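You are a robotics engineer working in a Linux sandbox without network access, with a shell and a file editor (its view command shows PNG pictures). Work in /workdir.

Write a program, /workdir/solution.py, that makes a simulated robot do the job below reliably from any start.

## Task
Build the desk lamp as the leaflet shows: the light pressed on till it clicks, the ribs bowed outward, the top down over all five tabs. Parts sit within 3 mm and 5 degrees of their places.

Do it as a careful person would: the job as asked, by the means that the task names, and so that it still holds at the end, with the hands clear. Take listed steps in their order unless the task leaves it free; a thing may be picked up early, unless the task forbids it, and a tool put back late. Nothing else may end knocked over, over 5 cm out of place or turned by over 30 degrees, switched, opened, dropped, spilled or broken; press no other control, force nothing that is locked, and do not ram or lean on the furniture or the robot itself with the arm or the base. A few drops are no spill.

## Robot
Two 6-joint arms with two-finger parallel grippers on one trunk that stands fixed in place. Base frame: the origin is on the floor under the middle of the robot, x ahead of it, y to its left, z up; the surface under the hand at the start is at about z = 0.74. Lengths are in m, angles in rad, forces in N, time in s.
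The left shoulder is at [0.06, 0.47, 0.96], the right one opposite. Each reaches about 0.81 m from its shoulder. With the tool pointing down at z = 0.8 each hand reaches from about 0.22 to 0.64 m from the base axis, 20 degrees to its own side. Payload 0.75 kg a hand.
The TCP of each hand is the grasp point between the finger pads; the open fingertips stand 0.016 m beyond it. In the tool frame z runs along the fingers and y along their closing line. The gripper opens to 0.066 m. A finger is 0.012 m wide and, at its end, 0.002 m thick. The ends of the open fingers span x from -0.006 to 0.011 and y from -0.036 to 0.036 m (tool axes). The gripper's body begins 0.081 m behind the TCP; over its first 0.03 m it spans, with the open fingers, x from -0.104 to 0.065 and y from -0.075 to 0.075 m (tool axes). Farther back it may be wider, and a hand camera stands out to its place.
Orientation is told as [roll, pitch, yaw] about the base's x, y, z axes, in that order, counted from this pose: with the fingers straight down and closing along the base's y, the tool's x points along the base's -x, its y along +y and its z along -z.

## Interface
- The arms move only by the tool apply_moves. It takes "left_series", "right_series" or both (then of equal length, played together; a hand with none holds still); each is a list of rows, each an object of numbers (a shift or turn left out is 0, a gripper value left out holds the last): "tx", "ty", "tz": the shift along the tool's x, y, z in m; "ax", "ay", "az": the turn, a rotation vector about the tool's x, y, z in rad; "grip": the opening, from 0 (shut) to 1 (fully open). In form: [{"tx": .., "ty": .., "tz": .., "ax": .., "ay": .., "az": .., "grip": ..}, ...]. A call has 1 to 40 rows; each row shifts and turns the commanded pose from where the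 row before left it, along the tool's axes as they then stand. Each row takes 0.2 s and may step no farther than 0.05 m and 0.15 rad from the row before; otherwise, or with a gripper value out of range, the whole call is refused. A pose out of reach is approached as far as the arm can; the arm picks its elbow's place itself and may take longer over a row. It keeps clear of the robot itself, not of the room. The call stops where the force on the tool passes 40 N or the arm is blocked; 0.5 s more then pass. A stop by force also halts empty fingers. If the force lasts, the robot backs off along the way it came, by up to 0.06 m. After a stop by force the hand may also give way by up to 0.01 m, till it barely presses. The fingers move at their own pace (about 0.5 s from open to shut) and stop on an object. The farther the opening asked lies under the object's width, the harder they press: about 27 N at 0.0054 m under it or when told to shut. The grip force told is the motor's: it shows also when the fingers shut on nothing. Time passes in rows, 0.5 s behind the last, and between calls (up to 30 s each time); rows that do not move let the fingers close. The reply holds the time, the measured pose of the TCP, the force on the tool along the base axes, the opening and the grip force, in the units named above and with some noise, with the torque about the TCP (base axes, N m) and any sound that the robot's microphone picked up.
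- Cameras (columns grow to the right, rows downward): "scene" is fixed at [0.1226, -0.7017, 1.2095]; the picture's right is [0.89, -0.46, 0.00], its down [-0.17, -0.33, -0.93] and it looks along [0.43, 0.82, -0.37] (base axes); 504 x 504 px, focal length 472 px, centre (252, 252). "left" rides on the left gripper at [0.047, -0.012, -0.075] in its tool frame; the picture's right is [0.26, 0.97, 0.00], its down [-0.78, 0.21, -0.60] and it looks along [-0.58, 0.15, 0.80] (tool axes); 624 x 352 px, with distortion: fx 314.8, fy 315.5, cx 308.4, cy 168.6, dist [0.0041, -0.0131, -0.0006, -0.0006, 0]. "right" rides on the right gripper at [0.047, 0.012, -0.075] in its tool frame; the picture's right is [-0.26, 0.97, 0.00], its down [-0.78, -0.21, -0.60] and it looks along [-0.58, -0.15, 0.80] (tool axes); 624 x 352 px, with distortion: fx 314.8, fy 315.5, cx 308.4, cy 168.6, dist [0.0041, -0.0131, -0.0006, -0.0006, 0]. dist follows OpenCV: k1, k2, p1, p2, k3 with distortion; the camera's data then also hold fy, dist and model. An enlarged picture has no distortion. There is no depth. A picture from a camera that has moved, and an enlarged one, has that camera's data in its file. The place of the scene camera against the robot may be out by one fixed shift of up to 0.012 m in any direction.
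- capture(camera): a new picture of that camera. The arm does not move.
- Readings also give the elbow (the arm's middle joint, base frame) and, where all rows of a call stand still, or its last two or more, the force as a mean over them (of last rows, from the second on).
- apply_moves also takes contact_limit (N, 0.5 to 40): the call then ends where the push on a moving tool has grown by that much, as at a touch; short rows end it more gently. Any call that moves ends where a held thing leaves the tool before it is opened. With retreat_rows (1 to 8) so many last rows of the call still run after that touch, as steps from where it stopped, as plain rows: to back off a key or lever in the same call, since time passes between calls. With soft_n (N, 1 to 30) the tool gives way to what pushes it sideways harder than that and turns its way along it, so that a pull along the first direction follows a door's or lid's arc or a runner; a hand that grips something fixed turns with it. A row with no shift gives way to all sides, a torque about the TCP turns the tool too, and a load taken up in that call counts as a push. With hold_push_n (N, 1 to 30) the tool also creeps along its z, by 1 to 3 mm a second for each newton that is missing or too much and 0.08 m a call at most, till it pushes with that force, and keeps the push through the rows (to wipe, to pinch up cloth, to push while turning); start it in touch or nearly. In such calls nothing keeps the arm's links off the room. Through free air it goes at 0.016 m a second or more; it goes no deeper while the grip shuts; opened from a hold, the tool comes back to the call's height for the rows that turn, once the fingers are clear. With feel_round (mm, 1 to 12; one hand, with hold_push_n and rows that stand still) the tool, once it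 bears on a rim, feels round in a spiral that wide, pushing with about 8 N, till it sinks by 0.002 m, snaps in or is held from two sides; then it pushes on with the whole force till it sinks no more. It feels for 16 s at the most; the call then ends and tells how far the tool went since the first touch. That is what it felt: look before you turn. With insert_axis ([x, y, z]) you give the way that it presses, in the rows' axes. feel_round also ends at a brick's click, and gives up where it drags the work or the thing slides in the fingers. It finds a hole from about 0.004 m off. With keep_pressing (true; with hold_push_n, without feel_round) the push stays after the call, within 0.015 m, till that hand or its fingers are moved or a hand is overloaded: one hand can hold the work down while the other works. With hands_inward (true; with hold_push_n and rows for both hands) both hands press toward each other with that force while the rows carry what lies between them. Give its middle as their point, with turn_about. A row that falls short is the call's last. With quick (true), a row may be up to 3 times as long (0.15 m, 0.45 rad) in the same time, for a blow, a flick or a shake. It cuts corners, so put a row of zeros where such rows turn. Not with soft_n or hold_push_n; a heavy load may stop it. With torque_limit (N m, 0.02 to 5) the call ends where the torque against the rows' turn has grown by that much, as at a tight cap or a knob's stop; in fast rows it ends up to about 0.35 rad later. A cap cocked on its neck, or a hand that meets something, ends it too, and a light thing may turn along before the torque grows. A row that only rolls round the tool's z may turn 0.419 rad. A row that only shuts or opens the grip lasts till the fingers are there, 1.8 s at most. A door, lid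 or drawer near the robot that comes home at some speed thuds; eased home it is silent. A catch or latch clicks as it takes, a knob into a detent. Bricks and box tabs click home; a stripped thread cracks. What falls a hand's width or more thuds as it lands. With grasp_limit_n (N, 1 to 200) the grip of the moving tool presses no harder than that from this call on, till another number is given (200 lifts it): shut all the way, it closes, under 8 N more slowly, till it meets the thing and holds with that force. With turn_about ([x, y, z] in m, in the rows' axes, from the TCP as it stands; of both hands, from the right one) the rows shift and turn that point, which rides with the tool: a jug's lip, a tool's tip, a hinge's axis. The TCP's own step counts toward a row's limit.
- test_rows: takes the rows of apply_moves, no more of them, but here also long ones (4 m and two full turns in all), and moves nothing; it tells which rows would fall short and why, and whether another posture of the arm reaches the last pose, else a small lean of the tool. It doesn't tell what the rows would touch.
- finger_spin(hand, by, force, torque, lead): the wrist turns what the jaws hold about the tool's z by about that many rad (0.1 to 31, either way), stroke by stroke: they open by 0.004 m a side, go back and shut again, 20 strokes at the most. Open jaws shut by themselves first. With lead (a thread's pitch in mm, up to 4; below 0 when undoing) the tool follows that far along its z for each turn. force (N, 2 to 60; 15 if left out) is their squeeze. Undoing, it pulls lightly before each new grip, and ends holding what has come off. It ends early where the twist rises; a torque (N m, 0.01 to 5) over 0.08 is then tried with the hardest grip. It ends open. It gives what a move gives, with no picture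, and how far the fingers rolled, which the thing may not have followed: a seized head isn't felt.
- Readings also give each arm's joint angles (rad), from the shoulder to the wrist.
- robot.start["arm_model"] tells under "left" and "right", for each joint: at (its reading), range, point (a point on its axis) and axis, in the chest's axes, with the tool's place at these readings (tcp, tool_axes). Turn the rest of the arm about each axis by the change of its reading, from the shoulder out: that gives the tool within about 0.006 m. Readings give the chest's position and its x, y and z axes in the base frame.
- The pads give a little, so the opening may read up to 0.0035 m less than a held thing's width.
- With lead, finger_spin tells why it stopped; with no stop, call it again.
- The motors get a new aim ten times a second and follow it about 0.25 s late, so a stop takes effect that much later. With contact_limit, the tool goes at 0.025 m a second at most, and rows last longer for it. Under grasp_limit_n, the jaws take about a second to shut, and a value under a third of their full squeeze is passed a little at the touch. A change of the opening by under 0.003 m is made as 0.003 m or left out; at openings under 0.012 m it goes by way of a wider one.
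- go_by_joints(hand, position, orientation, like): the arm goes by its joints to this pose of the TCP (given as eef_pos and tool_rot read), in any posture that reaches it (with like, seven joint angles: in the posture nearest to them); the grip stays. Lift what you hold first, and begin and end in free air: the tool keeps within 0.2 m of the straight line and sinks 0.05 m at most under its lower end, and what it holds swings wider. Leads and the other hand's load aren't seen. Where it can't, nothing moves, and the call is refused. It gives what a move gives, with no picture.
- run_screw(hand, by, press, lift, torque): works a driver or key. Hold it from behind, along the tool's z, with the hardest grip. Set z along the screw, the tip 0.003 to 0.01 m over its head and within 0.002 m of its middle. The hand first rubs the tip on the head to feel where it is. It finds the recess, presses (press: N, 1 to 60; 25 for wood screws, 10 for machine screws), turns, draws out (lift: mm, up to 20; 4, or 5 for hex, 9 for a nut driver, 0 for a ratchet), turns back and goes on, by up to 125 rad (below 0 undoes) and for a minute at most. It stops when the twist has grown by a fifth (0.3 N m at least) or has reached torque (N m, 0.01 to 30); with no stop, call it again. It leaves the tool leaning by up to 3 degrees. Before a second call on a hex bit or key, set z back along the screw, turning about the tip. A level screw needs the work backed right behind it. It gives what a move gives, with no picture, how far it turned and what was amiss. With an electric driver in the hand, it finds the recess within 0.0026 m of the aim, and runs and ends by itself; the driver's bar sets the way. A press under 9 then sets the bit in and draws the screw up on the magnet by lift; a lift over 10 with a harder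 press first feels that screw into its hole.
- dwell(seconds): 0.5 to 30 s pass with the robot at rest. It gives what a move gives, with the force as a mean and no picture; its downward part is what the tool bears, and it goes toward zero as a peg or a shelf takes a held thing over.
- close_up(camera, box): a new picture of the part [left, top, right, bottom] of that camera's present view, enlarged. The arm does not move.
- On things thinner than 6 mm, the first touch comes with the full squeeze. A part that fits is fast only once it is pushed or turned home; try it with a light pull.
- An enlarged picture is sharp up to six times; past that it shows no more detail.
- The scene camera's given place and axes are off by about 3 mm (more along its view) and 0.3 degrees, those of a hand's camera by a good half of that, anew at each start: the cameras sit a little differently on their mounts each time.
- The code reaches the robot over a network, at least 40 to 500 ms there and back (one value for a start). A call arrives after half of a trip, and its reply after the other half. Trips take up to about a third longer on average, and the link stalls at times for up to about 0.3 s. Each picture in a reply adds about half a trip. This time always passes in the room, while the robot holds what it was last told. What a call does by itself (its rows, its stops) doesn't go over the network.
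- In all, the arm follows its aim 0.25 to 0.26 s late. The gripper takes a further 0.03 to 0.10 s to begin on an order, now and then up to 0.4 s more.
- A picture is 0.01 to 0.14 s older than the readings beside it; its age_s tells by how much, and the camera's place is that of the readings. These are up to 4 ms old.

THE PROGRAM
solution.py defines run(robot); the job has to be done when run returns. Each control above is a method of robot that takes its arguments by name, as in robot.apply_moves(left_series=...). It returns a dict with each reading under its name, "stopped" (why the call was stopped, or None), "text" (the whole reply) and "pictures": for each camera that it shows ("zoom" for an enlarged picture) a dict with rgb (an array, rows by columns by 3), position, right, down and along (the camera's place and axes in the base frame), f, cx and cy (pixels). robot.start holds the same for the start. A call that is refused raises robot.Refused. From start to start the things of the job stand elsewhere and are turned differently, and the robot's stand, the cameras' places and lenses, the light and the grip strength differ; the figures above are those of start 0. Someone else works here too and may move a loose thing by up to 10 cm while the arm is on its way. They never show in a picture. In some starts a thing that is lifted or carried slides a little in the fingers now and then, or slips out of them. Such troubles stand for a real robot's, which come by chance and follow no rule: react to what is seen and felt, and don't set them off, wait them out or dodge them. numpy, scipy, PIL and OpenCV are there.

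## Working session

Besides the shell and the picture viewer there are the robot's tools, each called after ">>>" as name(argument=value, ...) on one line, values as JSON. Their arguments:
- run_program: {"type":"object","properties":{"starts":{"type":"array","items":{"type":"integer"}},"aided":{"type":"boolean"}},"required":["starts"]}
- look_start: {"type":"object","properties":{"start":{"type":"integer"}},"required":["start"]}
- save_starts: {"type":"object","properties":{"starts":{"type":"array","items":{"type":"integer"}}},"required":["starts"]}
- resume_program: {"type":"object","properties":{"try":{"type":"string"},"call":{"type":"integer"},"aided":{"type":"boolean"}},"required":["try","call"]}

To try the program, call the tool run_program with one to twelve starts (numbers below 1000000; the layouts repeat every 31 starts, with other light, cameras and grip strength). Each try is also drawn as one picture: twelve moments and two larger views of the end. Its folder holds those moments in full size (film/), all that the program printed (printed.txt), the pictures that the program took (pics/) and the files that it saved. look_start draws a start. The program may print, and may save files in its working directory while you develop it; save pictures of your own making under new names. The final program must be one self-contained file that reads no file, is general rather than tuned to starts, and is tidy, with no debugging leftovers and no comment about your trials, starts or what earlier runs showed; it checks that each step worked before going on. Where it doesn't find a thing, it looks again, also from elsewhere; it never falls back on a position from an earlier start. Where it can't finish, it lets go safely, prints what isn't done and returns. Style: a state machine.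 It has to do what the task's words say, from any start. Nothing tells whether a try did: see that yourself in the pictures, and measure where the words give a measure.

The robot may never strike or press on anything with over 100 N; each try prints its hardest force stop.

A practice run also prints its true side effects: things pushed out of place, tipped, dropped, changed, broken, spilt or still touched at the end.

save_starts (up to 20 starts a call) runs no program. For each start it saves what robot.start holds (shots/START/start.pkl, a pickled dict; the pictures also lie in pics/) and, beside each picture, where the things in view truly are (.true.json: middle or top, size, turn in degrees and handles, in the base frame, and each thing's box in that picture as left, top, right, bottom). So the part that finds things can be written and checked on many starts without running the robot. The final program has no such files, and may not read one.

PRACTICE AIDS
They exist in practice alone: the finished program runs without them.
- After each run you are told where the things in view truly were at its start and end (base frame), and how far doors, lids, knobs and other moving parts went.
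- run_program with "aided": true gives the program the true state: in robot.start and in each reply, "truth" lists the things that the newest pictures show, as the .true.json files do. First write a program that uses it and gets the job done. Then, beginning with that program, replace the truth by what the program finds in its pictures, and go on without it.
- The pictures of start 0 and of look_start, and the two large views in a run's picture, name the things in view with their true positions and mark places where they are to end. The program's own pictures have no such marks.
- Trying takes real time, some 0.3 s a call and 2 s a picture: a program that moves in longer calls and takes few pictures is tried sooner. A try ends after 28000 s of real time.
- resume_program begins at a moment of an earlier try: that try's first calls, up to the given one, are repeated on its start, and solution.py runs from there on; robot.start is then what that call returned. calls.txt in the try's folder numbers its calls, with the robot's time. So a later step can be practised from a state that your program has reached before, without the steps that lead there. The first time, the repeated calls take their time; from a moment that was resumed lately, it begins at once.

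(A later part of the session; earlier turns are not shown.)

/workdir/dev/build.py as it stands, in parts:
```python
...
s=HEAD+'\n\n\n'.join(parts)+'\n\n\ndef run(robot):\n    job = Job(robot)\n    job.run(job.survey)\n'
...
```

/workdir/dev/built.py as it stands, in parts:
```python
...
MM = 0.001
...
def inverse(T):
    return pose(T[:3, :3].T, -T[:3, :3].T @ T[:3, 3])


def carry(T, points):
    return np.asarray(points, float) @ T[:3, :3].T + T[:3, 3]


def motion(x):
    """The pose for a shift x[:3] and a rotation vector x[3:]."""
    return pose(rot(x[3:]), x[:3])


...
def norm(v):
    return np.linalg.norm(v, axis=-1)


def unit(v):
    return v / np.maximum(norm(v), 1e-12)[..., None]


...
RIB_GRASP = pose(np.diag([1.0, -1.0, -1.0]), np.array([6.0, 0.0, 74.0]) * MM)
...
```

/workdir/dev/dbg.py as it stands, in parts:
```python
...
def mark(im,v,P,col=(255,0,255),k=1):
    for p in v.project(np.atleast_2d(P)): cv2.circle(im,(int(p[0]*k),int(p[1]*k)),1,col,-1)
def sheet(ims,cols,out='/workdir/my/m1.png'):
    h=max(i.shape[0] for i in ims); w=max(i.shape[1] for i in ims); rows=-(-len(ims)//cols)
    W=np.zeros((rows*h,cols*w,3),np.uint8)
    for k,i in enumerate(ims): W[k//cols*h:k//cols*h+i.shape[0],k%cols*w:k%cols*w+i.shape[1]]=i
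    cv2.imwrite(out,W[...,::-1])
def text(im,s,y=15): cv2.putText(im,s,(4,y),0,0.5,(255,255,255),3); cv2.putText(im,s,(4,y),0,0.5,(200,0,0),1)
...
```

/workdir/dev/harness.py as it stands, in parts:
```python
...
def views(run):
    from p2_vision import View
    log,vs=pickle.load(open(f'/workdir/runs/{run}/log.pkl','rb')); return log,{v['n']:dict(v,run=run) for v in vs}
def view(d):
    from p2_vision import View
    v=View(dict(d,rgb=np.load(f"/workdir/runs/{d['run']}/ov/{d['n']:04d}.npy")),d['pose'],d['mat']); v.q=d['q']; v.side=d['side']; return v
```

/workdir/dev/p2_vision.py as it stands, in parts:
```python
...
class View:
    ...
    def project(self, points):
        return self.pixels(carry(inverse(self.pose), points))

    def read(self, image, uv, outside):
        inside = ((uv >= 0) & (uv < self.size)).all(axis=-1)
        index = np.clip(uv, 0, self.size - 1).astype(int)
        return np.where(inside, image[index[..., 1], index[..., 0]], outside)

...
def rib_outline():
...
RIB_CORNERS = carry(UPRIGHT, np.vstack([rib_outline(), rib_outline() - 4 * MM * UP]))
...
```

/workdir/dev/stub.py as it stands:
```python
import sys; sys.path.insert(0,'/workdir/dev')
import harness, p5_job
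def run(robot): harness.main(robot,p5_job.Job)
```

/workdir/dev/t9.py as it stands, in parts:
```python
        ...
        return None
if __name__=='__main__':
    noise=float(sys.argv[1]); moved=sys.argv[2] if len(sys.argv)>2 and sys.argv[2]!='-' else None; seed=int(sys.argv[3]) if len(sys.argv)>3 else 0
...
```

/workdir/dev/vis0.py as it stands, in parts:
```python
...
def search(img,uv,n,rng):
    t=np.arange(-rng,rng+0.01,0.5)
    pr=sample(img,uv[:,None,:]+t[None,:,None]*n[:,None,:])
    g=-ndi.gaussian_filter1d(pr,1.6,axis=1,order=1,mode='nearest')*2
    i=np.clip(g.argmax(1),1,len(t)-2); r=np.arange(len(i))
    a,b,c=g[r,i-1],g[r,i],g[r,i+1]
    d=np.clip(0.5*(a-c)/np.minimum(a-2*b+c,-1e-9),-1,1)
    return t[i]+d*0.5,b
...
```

```bash
cd /workdir; cp dev/stub.py solution.py; awk -F'|' '$1>=280 && $1<=318' runs/049_start42/notes.txt | cut -c1-190; echo; grep -h "sink -3.0" runs/04[789]*/notes.txt | awk '{print $6}' | tr -d ']' | sort -n | awk '{a[NR]=$1} END{print NR, a[1],a[int(NR*0.05)],a[int(NR*0.25)],a[int(NR*0.5)],a[int(NR*0.75)],a[int(NR*0.95)],a[NR]}'; grep -h "stands" runs/04[789]*/notes.txt | awk '{print $7}' | tr -d ']' | sort -n | awk '{a[NR]=$1} END{print NR, a[1],a[int(NR*0.05)],a[int(NR*0.25)],a[int(NR*0.5)],a[int(NR*0.75)],a[int(NR*0.95)],a[NR-2],a[NR-1],a[NR]}'
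```

```text
280|512   stands 0.908 248 [-0.8 -0.9 -1.5] [0.15 0.01 -0.04]
280|512 == decide real 740
280|512 == take_rib real 740
283|516   measure block 0.809 [0.85 0.85] 266 d [-1.2 1.2 4.0] tilt 0.391
287|524    settle left [0.82 -1.17 -0.22] [0.24 0.01 0.03] trim [0.0 -1.9 -0.3 0.0 0.0 0.0]
288|524   rib 0.650 52 [0.32 0.88 -1.09] [0.06 0.24 -0.07]
290|530    settle left [0.69 0.81 -0.14] [-0.07 0.01 0.00] trim [0.0 -0.6 -2.2 0.0 0.0 0.0]
291|532    settle left [0.0 -1.7 -0.2] [0.20 -0.12 -0.12] trim [0.00 -0.84 -1.28 0.00 0.00 0.00]
292|533   before [0.5 -1.3 -0.3 1.0 1.3 -2.4]
293|533   held coarse 0.604 0.806 108 [0.7 -0.5 -0.9 -7.2 -0.1 11.6]
294|533   held 0.981 106 [0.7 -0.3 -0.9 -4.1 -0.1 10.5] tilt 0.114 []
295|537 == set_rib real 775
295|537   bring at 1.007
298|547   base here 0.971 33 [-0.9 -0.5 0.1 -1.1 -0.3 2.4]
298|547   held coarse 0.097 0.348 63 [-4.3 -0.0 -12.4 -0.2 53.4 -0.0]
299|547   held 0.895 136 [-5.1 -0.0 -12.4 8.1 53.7 -16.1] tilt 3.0 []
299|547   slot 0.958 138 [-0.0 -0.2 0.0 -0.0 0.1 -2.9]
301|553    settle left [2.3 0.4 -3.5] [0.25 0.24 -0.07] trim [0.0 1.6 1.2 0.0 0.0 0.0]
302|555    settle left [0.86 1.34 -0.96] [-0.06 -0.07 0.03] trim [0.0 2.4 1.8 0.0 0.0 0.0]
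303|557   sink 10.5 [-1.2 -3.4 8.7] [-0.33 0.42 -0.21] [-1.8 1.6 -0.8]
304|559   sink 6.5 [0.3 -1.5 2.9] [-0.16 0.24 -0.19] [-0.10 -0.90 -0.60]
305|561   sink -3.0 [1.7 1.0 2.2] [0.32 -0.30 -0.11] [-1.9 0.9 7.1]
310|568   stands 0.680 183 [1.0 0.3 5.6] [-0.4 -1.9 -0.2]
310|568 == decide real 824
310|568 == take_part real 824
315|575   measure top 1.000 [0.90 0.91] 183 d [-6.3 -1.6 -1.1] tilt 0.170

127 -0.95 -0.67 -0.28 0.03 0.45 2.0 5.0
125 -3.5 -2.9 -2.2 -1.6 -1.00 -0.31 0.19 0.36 5.6
```

```bash
cd /workdir; grep -h "stands" runs/04[789]*/notes.txt | sort -k3 -n | head -30; grep -h "stands" runs/04[789]*/notes.txt | wc -l; grep -h "sink 10.5" runs/04[789]*/notes.txt | awk '{print $6}' | tr -d ']' | sort -n | awk '{printf "%d ", $1+0.5}' | tr ' ' '\n' | uniq -c
```

```text
327|564   stands 0.674 178 [0.02 0.38 -0.57] [0.02 -0.06 -0.33]
310|568   stands 0.680 183 [1.0 0.3 5.6] [-0.4 -1.9 -0.2]
293|453   stands 0.737 179 [-0.51 -0.56 -0.95] [-0.19 0.39 -0.20]
214|369   stands 0.745 190 [0.6 0.1 -2.2] [0.09 -0.71 -0.46]
380|613   stands 0.775 200 [-0.46 0.08 0.36] [0.19 0.65 -0.21]
356|616   stands 0.786 217 [-0.4 0.1 -1.7] [0.17 -0.25 -0.27]
316|548   stands 0.788 204 [-0.1 -0.7 -2.3] [-0.10 -0.12 -0.05]
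358|584   stands 0.803 183 [0.4 -0.7 -2.4] [-0.03 -0.02 -0.38]
316|540   stands 0.805 202 [-0.27 -0.70 -0.84] [-0.25 0.53 0.04]
333|549   stands 0.806 204 [-0.2 0.0 -2.6] [0.04 -0.17 -0.10]
387|633   stands 0.806 225 [-1.6 -0.7 -3.5] [0.14 -0.23 -0.46]
297|512   stands 0.809 208 [0.55 -0.51 -0.52] [-0.21 0.11 -0.14]
256|437   stands 0.823 241 [1.1 -0.8 -2.1] [-0.09 -0.34 -0.20]
344|587   stands 0.831 285 [-0.02 -0.45 -1.09] [-0.16 0.33 -0.28]
292|455   stands 0.832 203 [1.4 -0.3 -2.8] [0.04 -0.64 -0.24]
236|364   stands 0.833 224 [0.9 -0.4 -1.9] [0.14 -0.66 -0.30]
271|485   stands 0.833 214 [-0.9 -0.5 -2.9] [-0.11 -0.06 -0.12]
297|496   stands 0.839 214 [0.0 -0.6 -1.8] [-0.13 -0.05 -0.24]
350|563   stands 0.839 219 [-0.6 0.4 -1.7] [0.16 0.33 -0.44]
321|516   stands 0.840 210 [-0.8 -0.0 -1.6] [-0.01 0.12 -0.32]
417|686   stands 0.842 277 [-0.9 -0.4 -2.3] [0.15 -0.61 -0.36]
298|503   stands 0.859 232 [0.27 0.02 -1.49] [-0.13 0.09 -0.13]
375|653   stands 0.862 244 [-0.0 0.2 -1.9] [0.03 -0.24 -0.34]
364|558   stands 0.864 223 [-0.4 -0.2 -1.7] [0.20 0.01 -0.28]
349|541   stands 0.867 229 [-1.22 -0.17 -0.34] [0.06 0.31 -0.24]
380|649   stands 0.867 254 [-0.34 0.21 -0.05] [-0.07 0.29 -0.20]
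267|460   stands 0.868 217 [0.1 -0.4 -1.6] [-0.01 -0.85 -0.29]
291|467   stands 0.871 223 [0.78 0.30 -0.19] [-0.12 -0.58 -0.25]
305|612   stands 0.872 231 [-0.2 -0.4 -3.1] [0.08 -0.13 -0.14]
267|446   stands 0.878 216 [2.6 0.0 -1.2] [-0.0 -1.6 -0.3]
125
      3 8
     28 9
     46 10
     28 11
      6 12
      6 13
     26 14
     13 15
      9 16
      1 26
      1 27
```

```bash
cd /workdir/dev; cat > ds.py <<'EOF'
import sys; sys.path.insert(0,'/workdir/dev')
from p5_job import *
import harness,dbg,glob,pickle,re,os
def load(f):
    u=pickle.Unpickler(open(f,'rb')); u.persistent_load=lambda i:None
    return u.load()[0]
def nums(s): return np.array([float(x) for x in s.split()])
out=[]
for d in sorted(sum([glob.glob(f'/workdir/runs/{r}_start*') for r in sys.argv[1:]],[])):
    run=os.path.basename(d); log,vs=harness.views(run); cks=sorted(glob.glob(d+'/ck_*.pkl'))
    lines=open(d+'/notes.txt').read().split('\n'); ref=None
    for i,line in enumerate(lines):
        if 'held coarse' not in line: continue
        n=int(line.split('|')[0]); v=vs[n]
        inblock=v['tag']=='take_rib'
        ck=[c for c in cks if int(c.split('ck_')[1][:4])<n][-1]; job=load(ck)
        tool=job.calibration.tool('left',v['q'])
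        m=re.search(r'held coarse (\S+) (\S+) (\d+) \[(.*?)\]',line)
        if inblock:
            b=nums(re.search(r'\[(.*?)\]',lines[i-1]).group(1))/1000
            prior=tool@inverse(RIB_GRASP@motion([b[0],0,b[2],0,b[4],0]))
        else: prior=tool@job.load.held
        out.append(dict(run=run,n=n,inblock=inblock,tool=tool,prior=prior,full=v,zoom=vs[n+1],shade=float(m.group(1)),share=float(m.group(2)),d=nums(m.group(4)),line=line,next=lines[i+1]))
pickle.dump(out,open('/workdir/my/held.pkl','wb')); print(len(out))
EOF
python3 ds.py 047 048 049
cat > t30.py <<'EOF'
import sys; sys.path.insert(0,'/workdir/dev')
from p5_job import *
import harness,dbg,pickle
D=pickle.load(open('/workdir/my/held.pkl','rb'))
sel=[('049_start42',293),('049_start42',298),('048_start50',284),('049_start41',256),('048_start33',313),('048_start54',376)]
ims=[]
for c in D:
    if (c['run'],c['n']) in sel:
        v=harness.view(c['full']); im=np.clip(v.colour*[165,180,150],0,255).astype(np.uint8)
        k=2; im=cv2.resize(im,None,fx=k,fy=k,interpolation=cv2.INTER_CUBIC)
        dbg.mark(im,v,carry(c['prior'],RIB_CORNERS),(255,0,255),k)
        im=im[:,300:800].copy(); dbg.text(im,'%s %d %s'%(c['run'],c['n'],c['d'][[0,2,4]])); ims.append(im)
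dbg.sheet(ims,3)
EOF
python3 t30.py
```

```text
292
```

View /workdir/my/m1.png

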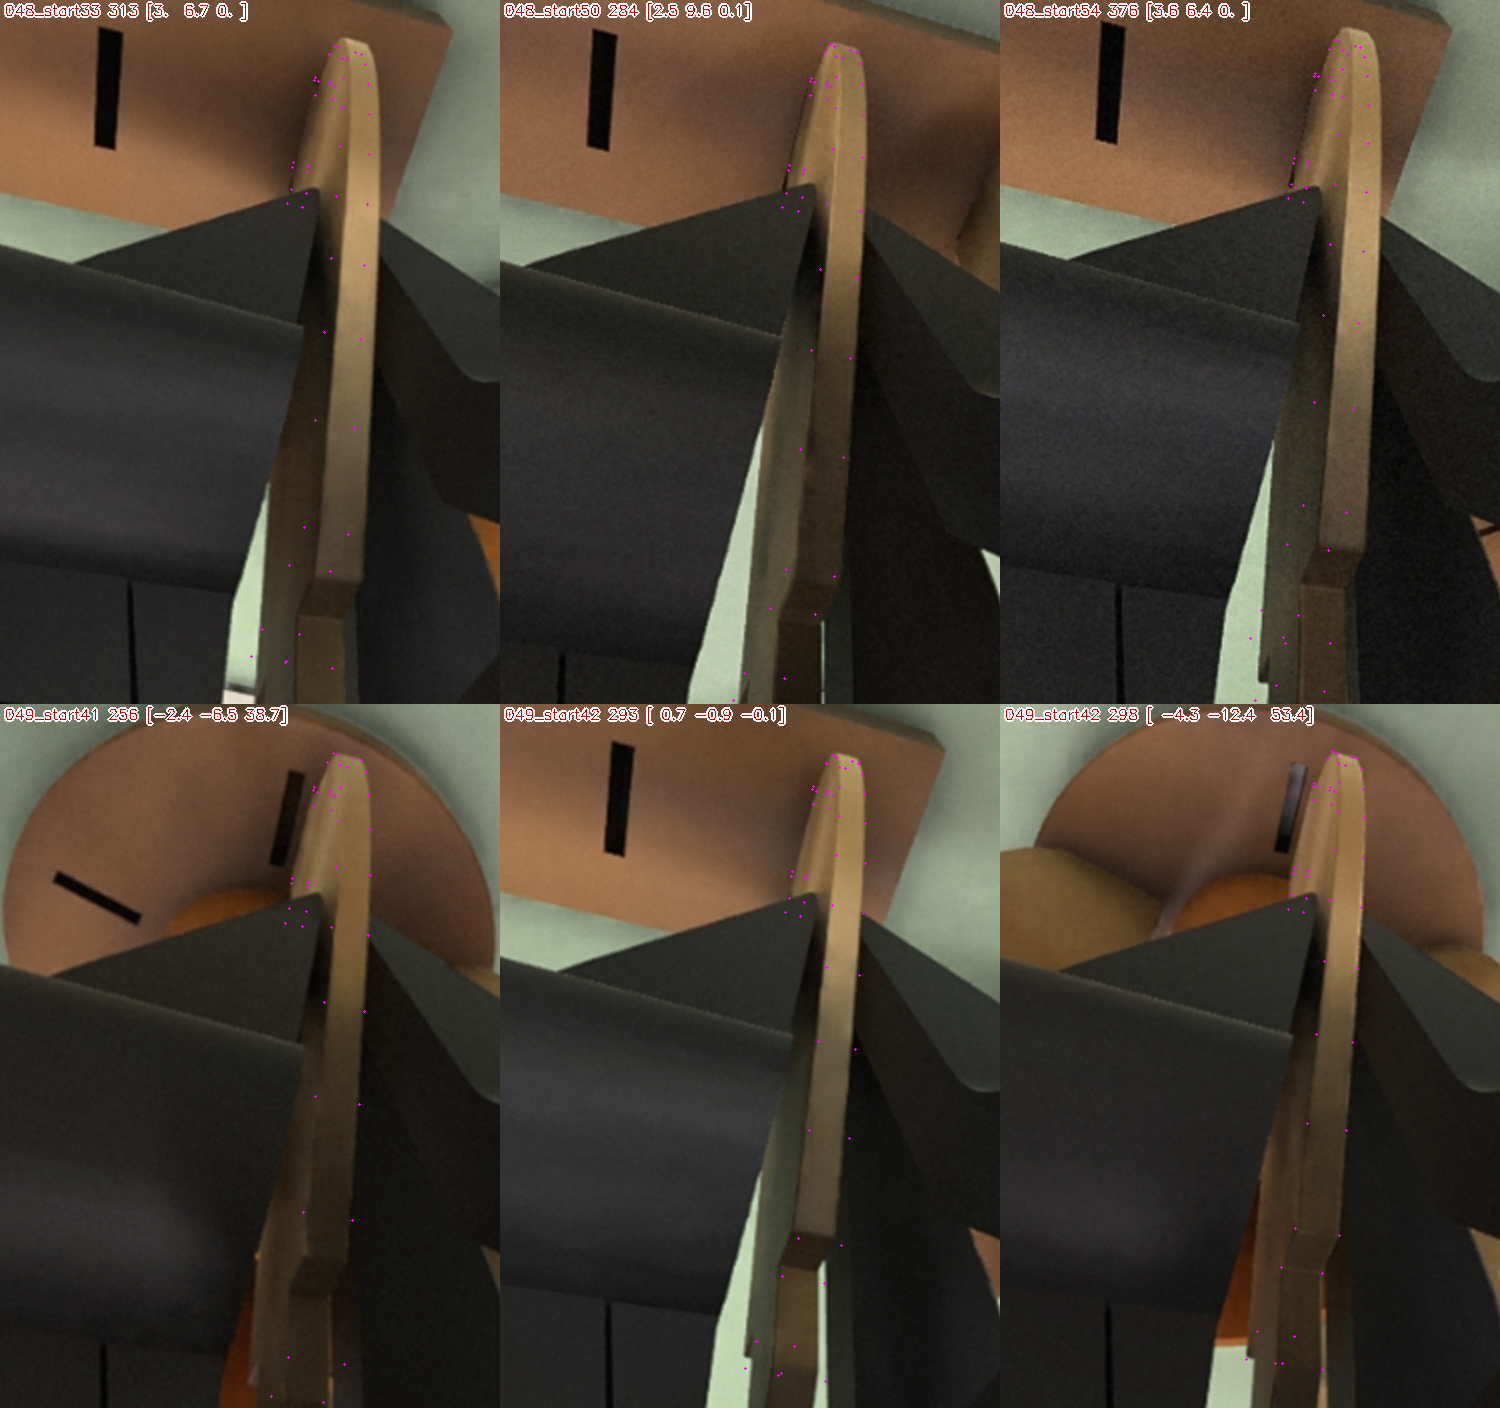

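```bash
cd /workdir/dev; cat > t31.py <<'EOF'
import sys; sys.path.insert(0,'/workdir/dev')
from p5_job import *
import harness,dbg,pickle,time
np.set_printoptions(suppress=True,linewidth=220,precision=2)
D=pickle.load(open('/workdir/my/held.pkl','rb'))
def shoulder_edges():
    step=np.array([(9.7,111.5),(8,115.5),(2,115.5),(2,119.5)])
    lines=[((a[0],y,a[1]),(b[0],y,b[1])) for a,b in zip(step,step[1:]) for y in (-2,2)]
    lines+=[((x,-2,z),(x,2,z)) for x,z in step[1:3]]
    return np.vstack([np.linspace(a,b,10)[1:-1] for a,b in lines])*MM, np.repeat([unit(np.subtract(b,a)) for a,b in lines],8,axis=0)
P,TG=shoulder_edges()
def scores(view,T,g0=0.04):
    if not hasattr(view,'grad'):
        shades=np.log(cv2.GaussianBlur(view.colour,(0,0),1.2))
        view.grad=np.stack(np.gradient(shades,axis=(1,0)),axis=-1)
    ys,zs=np.arange(-2.5,2.51,0.15),np.arange(-14,6,0.2)
    shifts=np.array([(0,y,z) for z in zs for y in ys])*MM
    uv=view.project(carry(T,P+shifts[:,None]))
    normals=unit(view.project(carry(T,P+1e-4*TG))-view.project(carry(T,P)))[:,::-1]*(1,-1)
    idx=np.clip(uv,0,view.size-1).astype(int)
    g=view.grad[idx[...,1],idx[...,0]]
    across=np.einsum('skcd,kd->skc',g,normals).reshape(len(shifts),-1,8,3)
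    s=np.tanh(norm(across.mean(axis=2))/g0).mean(axis=1)
    return shifts,s,(len(zs),len(ys))
if __name__=='__main__':
    res=[]
    for i,c in enumerate(D):
        v=harness.view(c['full']); t0=time.time()
        sh,s,shape=scores(v,c['prior']); b=s.argmax(); far=abs(sh[:,2]-sh[b,2])>2*MM
        res.append((i,sh[b]/MM,s[b],s[far].max()))
    pickle.dump(res,open('/workdir/my/res31.pkl','wb'))
    print(time.time()-t0)
    for i,sh,s,s2 in res:
        c=D[i]
        if s-s2<0.15 or abs(sh[2])>2 or abs(c['d'][2])>2.5: print(i,c['run'],c['n'],'B' if c['inblock'] else ' ',sh[1:],'%.2f %.2f'%(s,s2),'old',c['d'][[0,2,4]],c['shade'])
    print(np.percentile([r[2] for r in res],[0,5,50,95]),np.percentile([r[2]-r[3] for r in res],[0,5,50,95]))
EOF
grep -n "bow = " p2_vision.py; python3 -c "
from p2_vision import *
print(rib_outline()[10:15]/MM)"; python3 t31.py
```

```text
190:    bow = np.c_[15 - 7 * t + 17 * np.sin(np.pi * t ** 0.7), 115.5 * t]
[[ 15.41568061  96.25         2.        ]
 [ 11.72107188 105.875        2.        ]
 [  8.         115.5          2.        ]
 [  2.         115.5          2.        ]
 [  2.         124.5          2.        ]]
0.09214401245117188
0 047_start12 224 B [-0.1  0.6] 1.00 0.92 old [ 0.3  0.6 -0. ] 0.505
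1 047_start12 229   [0.2 0.4] 0.95 0.88 old [ 0.2 -0.1 -3.1] 0.43
2 047_start12 238   [-0.1 -0.4] 0.96 0.90 old [-1.8  0.8 27.1] 0.389
3 047_start12 245   [ 0.2 -0.8] 0.95 0.91 old [-0.7  0.1 11.1] 0.411
4 047_start12 269 B [0.05 0.8 ] 0.98 0.91 old [-0.4  0.9 -0. ] 0.45
5 047_start12 274   [-0.25 -0.4 ] 0.95 0.91 old [ 0.3  0.2 -5.2] 0.182
6 047_start12 299 B [0.5 0.6] 1.00 0.91 old [ 1.9  1.5 -0. ] 0.566
7 047_start12 304   [-0.4 -0. ] 0.94 0.88 old [-0.1  0.   2.2] 0.419
8 047_start12 328 B [-0.25  0.2 ] 0.99 0.92 old [ 1.3  1.3 -0. ] 0.42
9 047_start12 333   [ 0.35 -0.2 ] 0.97 0.90 old [ 0.08 -0.19 -1.08] 0.319
10 047_start12 357 B [-0.25  1.2 ] 1.00 0.92 old [-0.3  1.2 -0. ] 0.373
11 047_start12 362   [ 0.8 -0.2] 0.99 0.93 old [ 0.03  0.21 -0.32] 0.209
12 047_start12 369   [ 0.35 -0.2 ] 0.97 0.93 old [-0.4 -0.1  6.4] 0.265
13 047_start7 221 B [0.2 0.4] 0.99 0.90 old [0.9 1.1 0.1] 0.369
14 047_start7 226   [-0.7 -0.4] 0.98 0.84 old [ 0.6 -0.3 -9.5] 0.396
15 047_start7 251 B [-0.4  0.4] 1.00 0.87 old [ 0.1  0.4 -0. ] 0.421
16 047_start7 256   [-0.1  0.2] 0.97 0.88 old [ 0.3  0.1 -4.2] 0.111
17 047_start7 280 B [0.05 0.6 ] 0.99 0.90 old [ 0.7  0.7 -0. ] 0.45
18 047_start7 285   [-0.1 -0.2] 0.95 0.88 old [ 0.09 -0.2  -1.01] 0.371
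19 047_start7 311 B [-0.7  3. ] 0.99 0.86 old [2.6 4.6 0.1] 0.453
21 047_start7 339 B [-0.4 -0. ] 0.99 0.87 old [ 0.8  0.6 -0. ] 0.508
22 047_start7 344   [-0.25 -0.4 ] 0.93 0.85 old [ 0.14 -0.18 -0.93] 0.303
24 048_start31 221 B [-0.25 -0.2 ] 0.99 0.87 old [0.5 0.3 0. ] 0.413
25 048_start31 226   [0.2 0.2] 0.99 0.91 old [ 0.08  0.   -1.1 ] 0.44
26 048_start31 252 B [-0.4 -0.4] 0.98 0.88 old [ 2.6  0.9 -0.1] 0.368
27 048_start31 257   [ 0.05 -1.4 ] 0.92 0.85 old [  1.6  -0.4 -26.6] 0.123
28 048_start31 265   [ 0.05 -0.4 ] 0.92 0.85 old [-0.  -0.6  1.5] 0.159
30 048_start31 294   [ 0.35 -0.2 ] 0.97 0.89 old [ 0.05  0.   -0.64] 0.435
31 048_start31 317 B [-0.1 -0. ] 0.97 0.88 old [ 1.8  1.2 -0. ] 0.374
32 048_start31 322   [-0.25  0.2 ] 0.93 0.84 old [ 0.2  0.3 -2. ] 0.127
33 048_start31 346 B [0.2 0.8] 0.98 0.84 old [ 1.1  1.4 -0. ] 0.418
34 048_start31 351   [ 0.5 -3.8] 0.95 0.87 old [  1.8  -4.8 -26.2] 0.252
35 048_start33 197 B [0.35 0.6 ] 0.99 0.88 old [0.5 0.7 0.1] 0.5
36 048_start33 202   [-0.1 -0.2] 0.97 0.85 old [-0.04  0.09  1.1 ] 0.449
37 048_start33 227 B [ 0.35 -0.4 ] 0.99 0.91 old [ 1.2  0.7 -0.1] 0.598
38 048_start33 232   [-0.55  0.2 ] 0.97 0.84 old [  0.7   2.1 -12.1] 0.082
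40 048_start33 260   [ 0.35 -0.  ] 0.97 0.86 old [ 0.1 -0.1 -1.7] 0.348
41 048_start33 284 B [0.2 1.6] 1.00 0.87 old [1.4 2.7 0.1] 0.417
43 048_start33 313 B [-0.85  4.4 ] 0.97 0.86 old [3.  6.7 0. ] 0.393
44 048_start33 318   [0.2 0.2] 0.95 0.81 old [-0.2  0.2  4.9] 0.418
46 048_start34 222   [ 0.65 -4.2 ] 0.90 0.84 old [  2.4  -5.4 -35.2] 0.459
47 048_start34 230   [ 0.8 -4.8] 0.95 0.80 old [-0.9  0.1 13.6] 0.492
48 048_start34 239   [ 0.2 -5.6] 0.94 0.84 old [-1.6  0.6 24.1] 0.49
49 048_start34 262 B [-0.1 -0.2] 1.00 0.87 old [-0.1 -0.1 -0. ] 0.444
50 048_start34 267   [-0.25 -0.2 ] 0.99 0.85 old [-0.   -0.09 -0.57] 0.222
52 048_start34 295   [ 0.5 -2. ] 0.92 0.89 old [  1.4  -2.7 -21.5] 0.138
53 048_start34 320 B [-0.55  1.2 ] 1.00 0.87 old [1.1 1.9 0.1] 0.473
54 048_start34 325   [ 0.2 -0. ] 0.98 0.84 old [ 0.03  0.   -0.36] 0.546
55 048_start34 348 B [-0.55  0.2 ] 1.00 0.89 old [ 0.9  0.9 -0. ] 0.563
56 048_start34 353   [ 0.8 -3.8] 0.94 0.82 old [  2.3  -3.8 -34.8] 0.17
57 048_start35 199 B [ 0.05 -0.2 ] 0.99 0.91 old [1.8 1.2 0. ] 0.526
58 048_start35 204   [-0.4 -0. ] 0.98 0.89 old [0.04 0.28 0.3 ] 0.364
59 048_start35 229 B [-0.55  0.4 ] 0.99 0.87 old [ 0.5  0.8 -0. ] 0.46
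60 048_start35 234   [0.2 0.2] 0.96 0.88 old [ 0.2  0.5 -4.4] 0.142
61 048_start35 258 B [-0.25  0.6 ] 0.99 0.91 old [ 0.4  1.  -0. ] 0.544
62 048_start35 263   [ 0.05 -0.2 ] 0.99 0.95 old [ 0.09 -0.22 -1.45] 0.379
63 048_start35 289 B [-0.55  1.4 ] 0.99 0.88 old [1.2 2.4 0.1] 0.497
64 048_start35 294   [ 0.35 -0.2 ] 1.00 0.87 old [0.02 0.01 0.23] 0.413
65 048_start35 302   [ 0.5 -0.2] 1.00 0.88 old [ 0.05  0.18 -0.36] 0.418
66 048_start35 309   [ 0.5 -0.2] 1.00 0.89 old [-0.04 -0.    0.72] 0.399
67 048_start35 334 B [ 0.5 -0.4] 0.99 0.87 old [1.  0.1 0.1] 0.493
68 048_start35 339   [ 0.35 -4.  ] 0.94 0.88 old [  1.6  -4.7 -22.5] 0.154
69 048_start35 347   [ 0.35 -4.4 ] 0.97 0.91 old [ 0.07 -0.28 -0.88] 0.173
70 048_start50 215 B [ 0.05 -0.  ] 0.97 0.92 old [ 0.4 -0.2  0.1] 0.087
71 048_start50 220   [ 0.2 -3. ] 0.96 0.87 old [   6.1    6.8 -102. ] 0.511
72 048_start50 228   [-0.4 -3.4] 0.96 0.85 old [ -7.7   2.5 111.2] 0.276
73 048_start50 254 B [-0.1  0.4] 0.97 0.95 old [0.6 0.7 0.1] 0.126
74 048_start50 259   [-0.25  0.6 ] 0.92 0.89 old [ 0.08 -0.01 -0.24] 0.059
75 048_start50 284 B [-0.4  0.8] 0.99 0.94 old [2.5 9.6 0.1] 0.203
76 048_start50 289   [-0.25 -9.4 ] 0.93 0.92 old [-1.5 -8.7 23.6] 0.086
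77 048_start50 315 B [-1.3  4.2] 0.96 0.92 old [ 1.9 -0.6  0. ] 0.149
78 048_start50 320   [0.8 5.8] 0.97 0.83 old [ 0.4  5.9 -8.6] 0.535
79 048_start50 374 B [-0.1 -2.4] 0.98 0.96 old [-0.3 -3.8 -0.1] 0.202
80 048_start50 379   [0.65 0.4 ] 0.92 0.82 old [ 0.2 -0.1 -3.1] 0.149
81 048_start51 260 B [ 0.8 -0. ] 1.00 0.89 old [0.2 0.3 0. ] 0.48
82 048_start51 266   [-0.85 -0.4 ] 0.99 0.84 old [ 0.06 -0.02 -1.11] 0.444
83 048_start51 291 B [-0.4  0.4] 1.00 0.89 old [1.7 1.7 0.1] 0.523
84 048_start51 296   [ 0.35 -0.  ] 0.96 0.87 old [ 0.2  0.7 -3.5] 0.315
85 048_start51 320 B [-0.55  1.2 ] 1.00 0.88 old [1.2 1.9 0.1] 0.47
86 048_start51 325   [ 0.65 -0.  ] 1.00 0.93 old [ 0.02  0.09 -0.94] 0.327
88 048_start51 355   [ 0.5 -0.2] 0.99 0.86 old [ 0.07 -0.09 -1.22] 0.499
89 048_start51 379 B [-0.4  0.6] 0.99 0.90 old [0.7 1.  0. ] 0.594
90 048_start51 384   [0.95 0.4 ] 0.96 0.88 old [-0.02  0.42  0.82] 0.196
91 048_start52 219 B [-0.1  0.2] 0.98 0.88 old [-0.1  0.3  0.1] 0.23
93 048_start52 248 B [-0.25 -0.8 ] 0.93 0.90 old [1.6 0.1 0.1] 0.219
94 048_start52 253   [ 0.35 -0.2 ] 0.99 0.85 old [ 0.1 -0.  -2. ] 0.244
95 048_start52 277 B [-0.4  0.8] 0.92 0.83 old [0.7 1.5 0.1] 0.243
96 048_start52 282   [0.8 3.8] 0.94 0.91 old [-0.1 -0.7  2.3] 0.112
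97 048_start52 306 B [-0.1  0.8] 0.99 0.88 old [0.9 1.5 0.1] 0.231
98 048_start52 311   [ 0.05 -0.2 ] 0.99 0.89 old [ 0.2 -0.1 -2.9] 0.449
99 048_start52 335 B [-1.3  4. ] 0.99 0.87 old [4.8 7.2 0. ] 0.472
100 048_start52 340   [ 0.8 -2.4] 0.97 0.90 old [  0.7  -2.8 -11.4] 0.301
101 048_start53 256 B [0.5 1.2] 0.98 0.87 old [-0.2  0.9  0. ] 0.445
102 048_start53 262   [-0.1 -3.2] 0.98 0.85 old [  1.5  -3.8 -20.4] 0.505
103 048_start53 270   [-0.1 -2.2] 0.95 0.86 old [-0.4  0.   5.7] 0.477
104 048_start53 294 B [-0.25 -0.  ] 0.99 0.85 old [ 0.6  0.5 -0.1] 0.311
105 048_start53 299   [ 0.8 -2.6] 0.96 0.88 old [  1.9  -3.8 -28.7] 0.285
106 048_start53 323 B [0.5 1. ] 1.00 0.92 old [ 1.2  1.6 -0. ] 0.366
107 048_start53 328   [-0.4 -0.2] 0.97 0.90 old [-0.2 -0.4  3.6] 0.131
108 048_start53 352 B [-0.25  1.8 ] 0.96 0.86 old [1.5 2.9 0.1] 0.377
109 048_start53 357   [ 0.65 -3.  ] 0.93 0.90 old [  0.8  -3.  -11.9] 0.423
110 048_start53 364   [ 0.35 -2.8 ] 0.95 0.88 old [ 0.06 -0.2  -0.18] 0.439
111 048_start53 389 B [0.2 1.6] 0.99 0.91 old [ 0.6  2.1 -0.1] 0.468
112 048_start53 394   [ 0.35 -0.  ] 0.97 0.90 old [0.02 0.01 0.62] 0.209
113 048_start54 239 B [-0.55 -0.  ] 1.00 0.90 old [0.1 0.2 0.1] 0.466
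115 048_start54 252   [-0.1 -1. ] 0.98 0.87 old [-1.6  0.4 26.4] 0.419
116 048_start54 278 B [-0.55 -0.2 ] 1.00 0.90 old [0.5 0.  0. ] 0.477
117 048_start54 283   [0.2 0.2] 0.97 0.94 old [  0.6   0.9 -10.7] 0.211
118 048_start54 291   [-0.1 -0.4] 0.97 0.88 old [-0.04 -0.3   0.77] 0.127
119 048_start54 316 B [-0.4  1.2] 1.00 0.85 old [ 0.8  1.5 -0.1] 0.436
120 048_start54 321   [0.5 0.2] 0.96 0.88 old [-0.03 -0.1  -0.11] 0.403
121 048_start54 346 B [-0.4  1.6] 1.00 0.89 old [ 0.3  1.7 -0.1] 0.363
122 048_start54 351   [ 0.2 -0. ] 0.99 0.85 old [-0.02 -0.08  0.45] 0.388
123 048_start54 376 B [-1.15  4.  ] 0.98 0.88 old [3.6 6.4 0. ] 0.426
124 048_start54 381   [ 0.65 -2.6 ] 0.97 0.87 old [  0.9  -2.3 -16.6] 0.181
125 048_start55 242 B [0.2 1.6] 0.99 0.89 old [ 0.1  1.4 -0. ] 0.394
126 048_start55 248   [ 0.5 -3. ] 0.93 0.82 old [  1.9  -3.9 -29.3] 0.471
127 048_start55 274 B [0.5 0.2] 0.99 0.86 old [ 0.1 -0.1 -0. ] 0.354
128 048_start55 279   [ 0.05 -3.  ] 0.97 0.85 old [  1.8  -3.7 -26.7] 0.154
129 048_start55 303 B [-0.1 -0.2] 1.00 0.85 old [-0.1 -0.5 -0.1] 0.349
130 048_start55 308   [0.35 0.2 ] 0.98 0.88 old [ 0.02  0.08 -1.12] 0.169
131 048_start55 334 B [ 0.35 -0.  ] 0.98 0.85 old [ 0.7  0.3 -0. ] 0.426
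132 048_start55 339   [-0.25 -0.  ] 0.97 0.87 old [0.02 0.19 0.12] 0.312
133 048_start55 348   [-0.25  0.2 ] 0.98 0.87 old [ 0.08  0.11 -0.97] 0.399
134 048_start55 374 B [-0.25  0.4 ] 0.99 0.86 old [ 0.2  0.5 -0. ] 0.429
135 048_start55 379   [ 0.5 -3.4] 0.95 0.83 old [  2.3  -2.8 -35.5] 0.129
136 048_start56 197 B [0.8 0.2] 0.98 0.89 old [-0.5 -0.1 -0.1] 0.344
137 048_start56 202   [-0.1 -3.8] 0.98 0.90 old [  1.4  -4.4 -19.9] 0.338
138 048_start56 227 B [0.35 0.6 ] 0.99 0.90 old [ 1.5  2.  -0. ] 0.371
139 048_start56 232   [-0.1  2.4] 0.98 0.89 old [-3.1  4.5 50.8] 0.339
140 048_start56 240   [ -0.1 -11. ] 0.92 0.89 old [ 0.4  1.5 -5.2] 0.164
141 048_start56 248   [ -0.7 -11. ] 0.92 0.89 old [ 0.05 -0.6  -0.28] 0.213
142 048_start56 256   [1.25 4.4 ] 0.92 0.92 old [ 0.3  0.2 -3. ] 0.214
143 048_start56 280 B [0.35 1.2 ] 0.94 0.86 old [ 0.4  1.3 -0. ] 0.458
144 048_start56 285   [-0.1 -0. ] 0.98 0.94 old [ 0.3 -0.3 -4.8] 0.297
145 048_start56 310 B [-0.1  1.2] 0.94 0.86 old [ 0.1  1.5 -0. ] 0.489
146 048_start56 315   [ 0.65 -4.4 ] 0.95 0.93 old [  3.1  -6.1 -44.9] 0.403
147 048_start56 340 B [0.05 1.4 ] 0.99 0.89 old [0.2 1.6 0. ] 0.374
148 048_start56 345   [0.2 0.2] 0.89 0.81 old [ 0.3  0.4 -3.6] 0.11
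150 048_start57 227   [0.35 0.2 ] 0.94 0.82 old [ 0.1 -0.  -2.2] 0.415
151 048_start57 253 B [-0.25  0.4 ] 0.99 0.86 old [0.3 1.1 0.1] 0.425
153 048_start57 282 B [-0.1  1. ] 0.98 0.86 old [0.8 1.6 0.1] 0.483
154 048_start57 287   [ 0.05 -0.  ] 0.98 0.88 old [-0.1  0.3  1.9] 0.235
155 048_start57 295   [ 0.2 -0. ] 0.96 0.87 old [-0.03 -0.1   1.4 ] 0.189
156 048_start57 320 B [-0.1  1.2] 0.99 0.87 old [0.9 2.  0.1] 0.411
157 048_start57 325   [ 0.05 -0.2 ] 0.98 0.86 old [0.04 0.1  0.41] 0.381
158 048_start57 350 B [-1.6  5.8] 0.96 0.82 old [3.1 8.1 0.1] 0.486
161 049_start32 243 B [0.2 0.2] 0.99 0.93 old [-0.6  0.2  0. ] 0.454
162 049_start32 248   [-0.1 -0. ] 0.98 0.90 old [ 0.2  0.4 -2.2] 0.278
163 049_start32 274 B [0.8 0.4] 0.98 0.90 old [-0.3 -0.  -0. ] 0.442
164 049_start32 279   [-0.55 -1.4 ] 0.93 0.88 old [  1.6  -1.1 -25. ] 0.064
165 049_start32 304 B [ 0.2 -0.2] 0.98 0.89 old [-1.  -0.8 -0. ] 0.533
166 049_start32 309   [-0.25 -0.  ] 0.98 0.86 old [ 0.11 -0.01 -1.18] 0.302
167 049_start32 333 B [-0.25 -0.  ] 0.95 0.89 old [-0.1 -0.2 -0. ] 0.495
168 049_start32 338   [ 0.2 -0.2] 0.99 0.87 old [ 0.09 -0.3  -1.41] 0.394
169 049_start32 363 B [ 0.2 -0.4] 0.96 0.94 old [-0.9 -1.3 -0. ] 0.54
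170 049_start32 368   [ 0.5 -2.8] 0.94 0.91 old [  1.7  -3.6 -25.1] 0.221
171 049_start36 175 B [1.1 0.4] 0.97 0.91 old [-0.9 -0.4 -0. ] 0.428
172 049_start36 181   [-0.7  0.2] 0.89 0.82 old [ 0.05 -0.01 -0.46] 0.552
173 049_start36 189   [-0.1  0.2] 0.94 0.90 old [ 0.05  0.19 -0.44] 0.612
174 049_start36 196   [-0.7 -0.8] 0.93 0.87 old [-1.2  0.2 20.5] 0.585
175 049_start36 222 B [0.5 0.6] 0.99 0.92 old [-0.4 -0.  -0.1] 0.407
176 049_start36 227   [ 0.05 -3.2 ] 0.98 0.86 old [  2.1  -4.3 -30.8] 0.188
177 049_start36 252 B [0.8 0.4] 0.99 0.89 old [-0.6 -0.3 -0.1] 0.427
178 049_start36 257   [-0.25 -0.  ] 0.97 0.90 old [-0.1  -0.1   1.46] 0.112
179 049_start36 267   [ 0.05 -3.4 ] 0.94 0.93 old [  2.2  -4.8 -32.2] 0.21
180 049_start36 291 B [1.25 0.4 ] 1.00 0.88 old [-0.8 -0.7 -0.1] 0.456
181 049_start36 296   [-0.7 -0. ] 1.00 0.87 old [-0.03  0.1   1.29] 0.439
182 049_start36 319 B [1.1 0.2] 1.00 0.91 old [-1.1 -0.8 -0.1] 0.494
183 049_start36 324   [0.05 0.4 ] 0.97 0.83 old [ 0.11  0.48 -1.05] 0.111
184 049_start37 257 B [-0.1 -0. ] 0.98 0.84 old [-0.6 -0.4  0.1] 0.399
185 049_start37 262   [ 0.8 -2.8] 0.95 0.87 old [  1.9  -3.7 -28.2] 0.326
186 049_start37 288 B [ 0.5 -0. ] 0.99 0.90 old [-0.4 -0.5  0. ] 0.286
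187 049_start37 293   [-0.85  0.4 ] 0.95 0.85 old [  0.8   1.4 -12.3] 0.08
188 049_start37 301   [-1. -0.] 0.93 0.82 old [-0.2  0.7  4.2] 0.114
189 049_start37 309   [-1.   0.2] 0.95 0.85 old [ 0.2  0.4 -1.9] 0.091
190 049_start37 316   [-1.   0.2] 0.95 0.81 old [ 0.2  0.2 -2.3] 0.091
191 049_start37 341 B [ 0.05 -0.6 ] 0.99 0.88 old [-0.4 -1.2  0.1] 0.255
192 049_start37 346   [ 0.35 -1.4 ] 0.99 0.90 old [  1.1  -1.9 -15.6] 0.387
193 049_start37 371 B [-0.25 -0.2 ] 0.99 0.90 old [-1. -1. -0.] 0.242
194 049_start37 376   [-0.1 -0.4] 0.96 0.86 old [ 0.2 -0.1 -1.6] 0.399
195 049_start37 400 B [ 0.2 -0.6] 0.99 0.92 old [-1.1 -1.5 -0. ] 0.278
196 049_start37 405   [ 0.05 -0.  ] 0.93 0.85 old [ 0.14  0.11 -0.94] 0.183
197 049_start38 219 B [-0.1  0.6] 0.99 0.86 old [0.4 0.8 0. ] 0.408
198 049_start38 224   [ 0.05 -0.2 ] 0.97 0.86 old [ 0.1  0.1 -2.4] 0.393
199 049_start38 248 B [-0.25  0.6 ] 0.99 0.89 old [-0.1  0.4 -0. ] 0.494
200 049_start38 253   [-0.25  0.2 ] 0.96 0.85 old [ 0.1  0.2 -2.3] 0.129
201 049_start38 277 B [ 1.1 -0. ] 0.99 0.91 old [-0.3 -0.4 -0.1] 0.446
202 049_start38 282   [-0.7 -0. ] 0.97 0.89 old [ 0.01 -0.01  0.1 ] 0.377
203 049_start38 305 B [-0.25 -0.2 ] 0.99 0.88 old [ 0.7  0.1 -0.1] 0.422
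204 049_start38 310   [ 0.05 -0.2 ] 0.99 0.87 old [ 0.04 -0.16  0.04] 0.299
205 049_start38 335 B [ 0.8 -0.8] 0.99 0.92 old [-0.5 -1.1 -0. ] 0.449
206 049_start38 340   [-0.55 -0.2 ] 0.92 0.84 old [-0.   0.   1.7] 0.233
207 049_start39 215 B [ 0.35 -0.4 ] 1.00 0.90 old [-0.1 -0.1  0.1] 0.506
208 049_start39 221   [-0.7 -0.2] 0.97 0.90 old [ 0.12 -0.1  -1.07] 0.488
209 049_start39 246 B [ 0.35 -0.  ] 0.98 0.89 old [-0.1 -0.1  0.1] 0.477
210 049_start39 251   [-0.55 -0.2 ] 0.98 0.87 old [ 0.2  0.2 -1.7] 0.115
211 049_start39 276 B [ 0.95 -0.2 ] 0.99 0.93 old [-0.2 -0.4  0. ] 0.541
212 049_start39 281   [-0.7 -0.2] 0.98 0.94 old [-0.2  0.1  4.6] 0.138
213 049_start39 304 B [ 0.5 -0. ] 0.96 0.92 old [-0.5 -0.6  0.1] 0.45
214 049_start39 309   [-0.55 -0.2 ] 0.99 0.87 old [ 0.07 -0.   -0.5 ] 0.422
215 049_start39 333 B [ 0.05 -0.2 ] 0.99 0.89 old [-0.7 -0.8  0.1] 0.499
216 049_start39 338   [0.35 0.2 ] 0.93 0.79 old [ 0.2  0.2 -2.4] 0.118
217 049_start40 240 B [0.5 0.6] 0.99 0.85 old [-0.34  0.3  -0.05] 0.52
218 049_start40 245   [ 0.05 -0.4 ] 0.96 0.90 old [ 0.01 -0.02  0.48] 0.392
219 049_start40 270 B [-0.25  0.2 ] 0.97 0.89 old [ 0.1  0.7 -0. ] 0.466
220 049_start40 275   [ 0.05 -0.  ] 0.98 0.88 old [  0.7   1.4 -14.2] 0.109
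221 049_start40 299 B [ 0.35 -0.  ] 0.99 0.93 old [ 0.1 -0.4 -0. ] 0.499
222 049_start40 304   [ 0.2 -0.2] 1.00 0.88 old [ 0.05 -0.11 -1.1 ] 0.531
223 049_start40 329 B [ 0.65 -0.  ] 0.99 0.91 old [-0.5 -0.4 -0. ] 0.466
224 049_start40 334   [-0.1  0.6] 0.96 0.85 old [-0.1 -0.3  3.5] 0.153
225 049_start40 358 B [ 0.5 -0.2] 1.00 0.88 old [ 0.7 -0.3 -0. ] 0.504
226 049_start40 363   [-0.4 -0.4] 0.88 0.84 old [-0.    0.1   0.84] 0.329
227 049_start41 221 B [-0.25  0.4 ] 0.98 0.89 old [1.  1.5 0.1] 0.232
228 049_start41 226   [ 0.35 -0.4 ] 0.94 0.87 old [ 0.2 -0.4 -2.6] 0.457
229 049_start41 251 B [0.05 0.4 ] 0.96 0.93 old [ 1.7  9.7 -0.1] 0.161
230 049_start41 256   [-0.85 -8.6 ] 0.98 0.88 old [-2.4 -6.5 38.7] 0.286
231 049_start41 281 B [-0.1 -0.2] 0.95 0.85 old [-0.3 -0.4 -0. ] 0.141
232 049_start41 286   [ 0.2 -0.2] 0.99 0.92 old [ 0.1 -0.3 -2.4] 0.218
233 049_start41 312 B [0.5 1. ] 0.95 0.92 old [-2.1 -0.9  0. ] 0.169
234 049_start41 317   [0.5 0.2] 0.94 0.89 old [ 0.06  0.2  -0.41] 0.447
235 049_start41 325   [ 0.5 -0. ] 0.96 0.90 old [ 0.14  0.09 -1.09] 0.472
236 049_start41 351 B [-0.55 -1.  ] 0.93 0.91 old [2.1 0.6 0. ] 0.168
237 049_start41 356   [ 0.5 -0. ] 0.90 0.82 old [ 0.2 -0.3 -2.2] 0.137
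238 049_start42 171 B [0.5 0.2] 1.00 0.89 old [0.1 0.4 0.1] 0.557
239 049_start42 177   [-0.1 -4. ] 0.99 0.89 old [  1.8  -4.8 -25.2] 0.389
240 049_start42 202 B [ 0.5 -0. ] 0.99 0.92 old [0.4 0.4 0.1] 0.576
241 049_start42 207   [ 0.05 -4.  ] 0.97 0.88 old [  1.8  -5.  -25.8] 0.206
242 049_start42 232 B [-0.25 -1.  ] 0.99 0.87 old [ 1.5 -0.   0. ] 0.636
243 049_start42 237   [ 0.2 -0.2] 0.96 0.92 old [-0.09 -0.21  1.26] 0.183
244 049_start42 263 B [ 0.05 -0.4 ] 0.98 0.88 old [-0.  -1.  -0.1] 0.532
245 049_start42 268   [ 0.35 -0.2 ] 0.99 0.89 old [ 0.11  0.09 -1.26] 0.335
246 049_start42 293 B [ 0.8 -1. ] 1.00 0.91 old [ 0.7 -0.9 -0.1] 0.604
247 049_start42 298   [0.05 0.4 ] 0.93 0.86 old [ -4.3 -12.4  53.4] 0.097
248 049_start58 253 B [ 0.35 -0.  ] 0.98 0.88 old [0.7 0.5 0.1] 0.366
249 049_start58 258   [-0.25  0.2 ] 0.95 0.81 old [0.  0.1 1.6] 0.44
250 049_start58 284 B [-0.1 -0. ] 1.00 0.86 old [0.6 0.3 0.1] 0.31
251 049_start58 289   [0.35 0.2 ] 0.96 0.87 old [ 0.7  1.2 -9.9] 0.184
252 049_start58 297   [0.2 0.2] 0.94 0.87 old [ 0.3  0.8 -3.6] 0.098
253 049_start58 322 B [-0.1 -0.4] 1.00 0.87 old [ 0.8 -0.1 -0.1] 0.408
254 049_start58 327   [ 0.05 -0.2 ] 0.98 0.93 old [ 0.2 -0.2 -3.9] 0.207
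255 049_start58 335   [0.2 0.4] 1.00 0.94 old [ 0.1 -0.1 -1.5] 0.151
256 049_start58 359 B [-0.1  0.4] 0.96 0.87 old [-0.2  0.1 -0.1] 0.193
257 049_start58 364   [ 0.65 -0.2 ] 0.99 0.91 old [ 0.2  0.  -1.8] 0.464
258 049_start58 387 B [ 0.05 -0.2 ] 0.96 0.87 old [-0.1 -0.1 -0.1] 0.206
259 049_start58 392   [0.95 0.2 ] 0.92 0.82 old [ 0.2  0.3 -2.6] 0.193
260 049_start59 176 B [0.35 0.4 ] 0.99 0.88 old [0.1 0.3 0.1] 0.516
261 049_start59 182   [-0.4 -0.2] 0.97 0.85 old [ 0.1   0.27 -0.38] 0.514
262 049_start59 206 B [ 0.5 -0. ] 0.99 0.89 old [0.5 0.1 0.1] 0.542
263 049_start59 211   [-0.25  0.2 ] 0.91 0.82 old [ 0.2  0.4 -2.1] 0.117
264 049_start59 234 B [0.2 0.4] 0.99 0.87 old [-1.  -0.5  0.1] 0.509
265 049_start59 239   [-0.25 -0.2 ] 0.98 0.94 old [-0.04 -0.19  0.48] 0.141
266 049_start59 248   [-0.1  0.6] 0.97 0.90 old [  0.9   0.3 -13.4] 0.213
267 049_start59 256   [0.2 1. ] 0.97 0.91 old [  1.2   0.  -18. ] 0.195
268 049_start59 263   [0.2 1.4] 0.99 0.94 old [-0.1 -0.3  1.6] 0.108
269 049_start59 289 B [0.65 0.2 ] 0.98 0.92 old [-0.2 -0.2  0.1] 0.488
270 049_start59 294   [-0.55 -0.2 ] 1.00 0.91 old [-0.1  0.2  3. ] 0.567
271 049_start59 302   [-0.4 -0.2] 1.00 0.90 old [ 0.08  0.08 -0.99] 0.538
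272 049_start59 326 B [ 0.5 -0. ] 0.98 0.90 old [ 0.1 -0.2  0.1] 0.543
273 049_start59 331   [0.05 0.4 ] 0.94 0.83 old [0.  0.6 1.7] 0.151
278 049_start60 242 B [ 0.35 -0.  ] 0.99 0.84 old [0.7 0.5 0.1] 0.372
279 049_start60 247   [ 0.5 -4.2] 0.96 0.93 old [  3.2  -4.8 -48.1] 0.128
280 049_start60 254   [ 0.5 -4.2] 0.97 0.96 old [ 0.2  0.5 -2.7] 0.075
281 049_start60 261   [-0.55 -8.2 ] 0.96 0.95 old [ 0.05  0.09 -0.62] 0.071
282 049_start60 269   [ 0.5 -4.2] 0.97 0.94 old [-0.07 -0.47  1.13] 0.076
283 049_start60 294 B [ 0.35 -0.4 ] 0.99 0.86 old [ 0.2 -0.3  0.1] 0.531
284 049_start60 299   [ 0.2 -0. ] 0.99 0.88 old [-0.07 -0.01  0.85] 0.356
285 049_start60 309   [ 0.5 -3.6] 0.99 0.95 old [  1.4  -4.6 -22.8] 0.412
286 049_start60 318   [ 0.8 -2.8] 0.94 0.91 old [  1.9  -0.1 -27.4] 0.389
287 049_start60 326   [ 0.95 -2.6 ] 0.93 0.90 old [ 0.1  0.1 -2.2] 0.369
288 049_start60 350 B [ 0.95 -0.4 ] 0.99 0.87 old [ 0.2 -0.3  0.1] 0.392
289 049_start60 355   [-0.55 -0.2 ] 0.98 0.85 old [-0.1  0.   3.3] 0.34
290 049_start60 379 B [ 0.5 -1.2] 1.00 0.87 old [ 1.3 -0.5  0.1] 0.525
291 049_start60 384   [ 0.35 -3.4 ] 0.95 0.90 old [  1.6  -4.1 -23.5] 0.195
[0.88 0.92 0.98 1.  ] [0.   0.03 0.09 0.16]
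```

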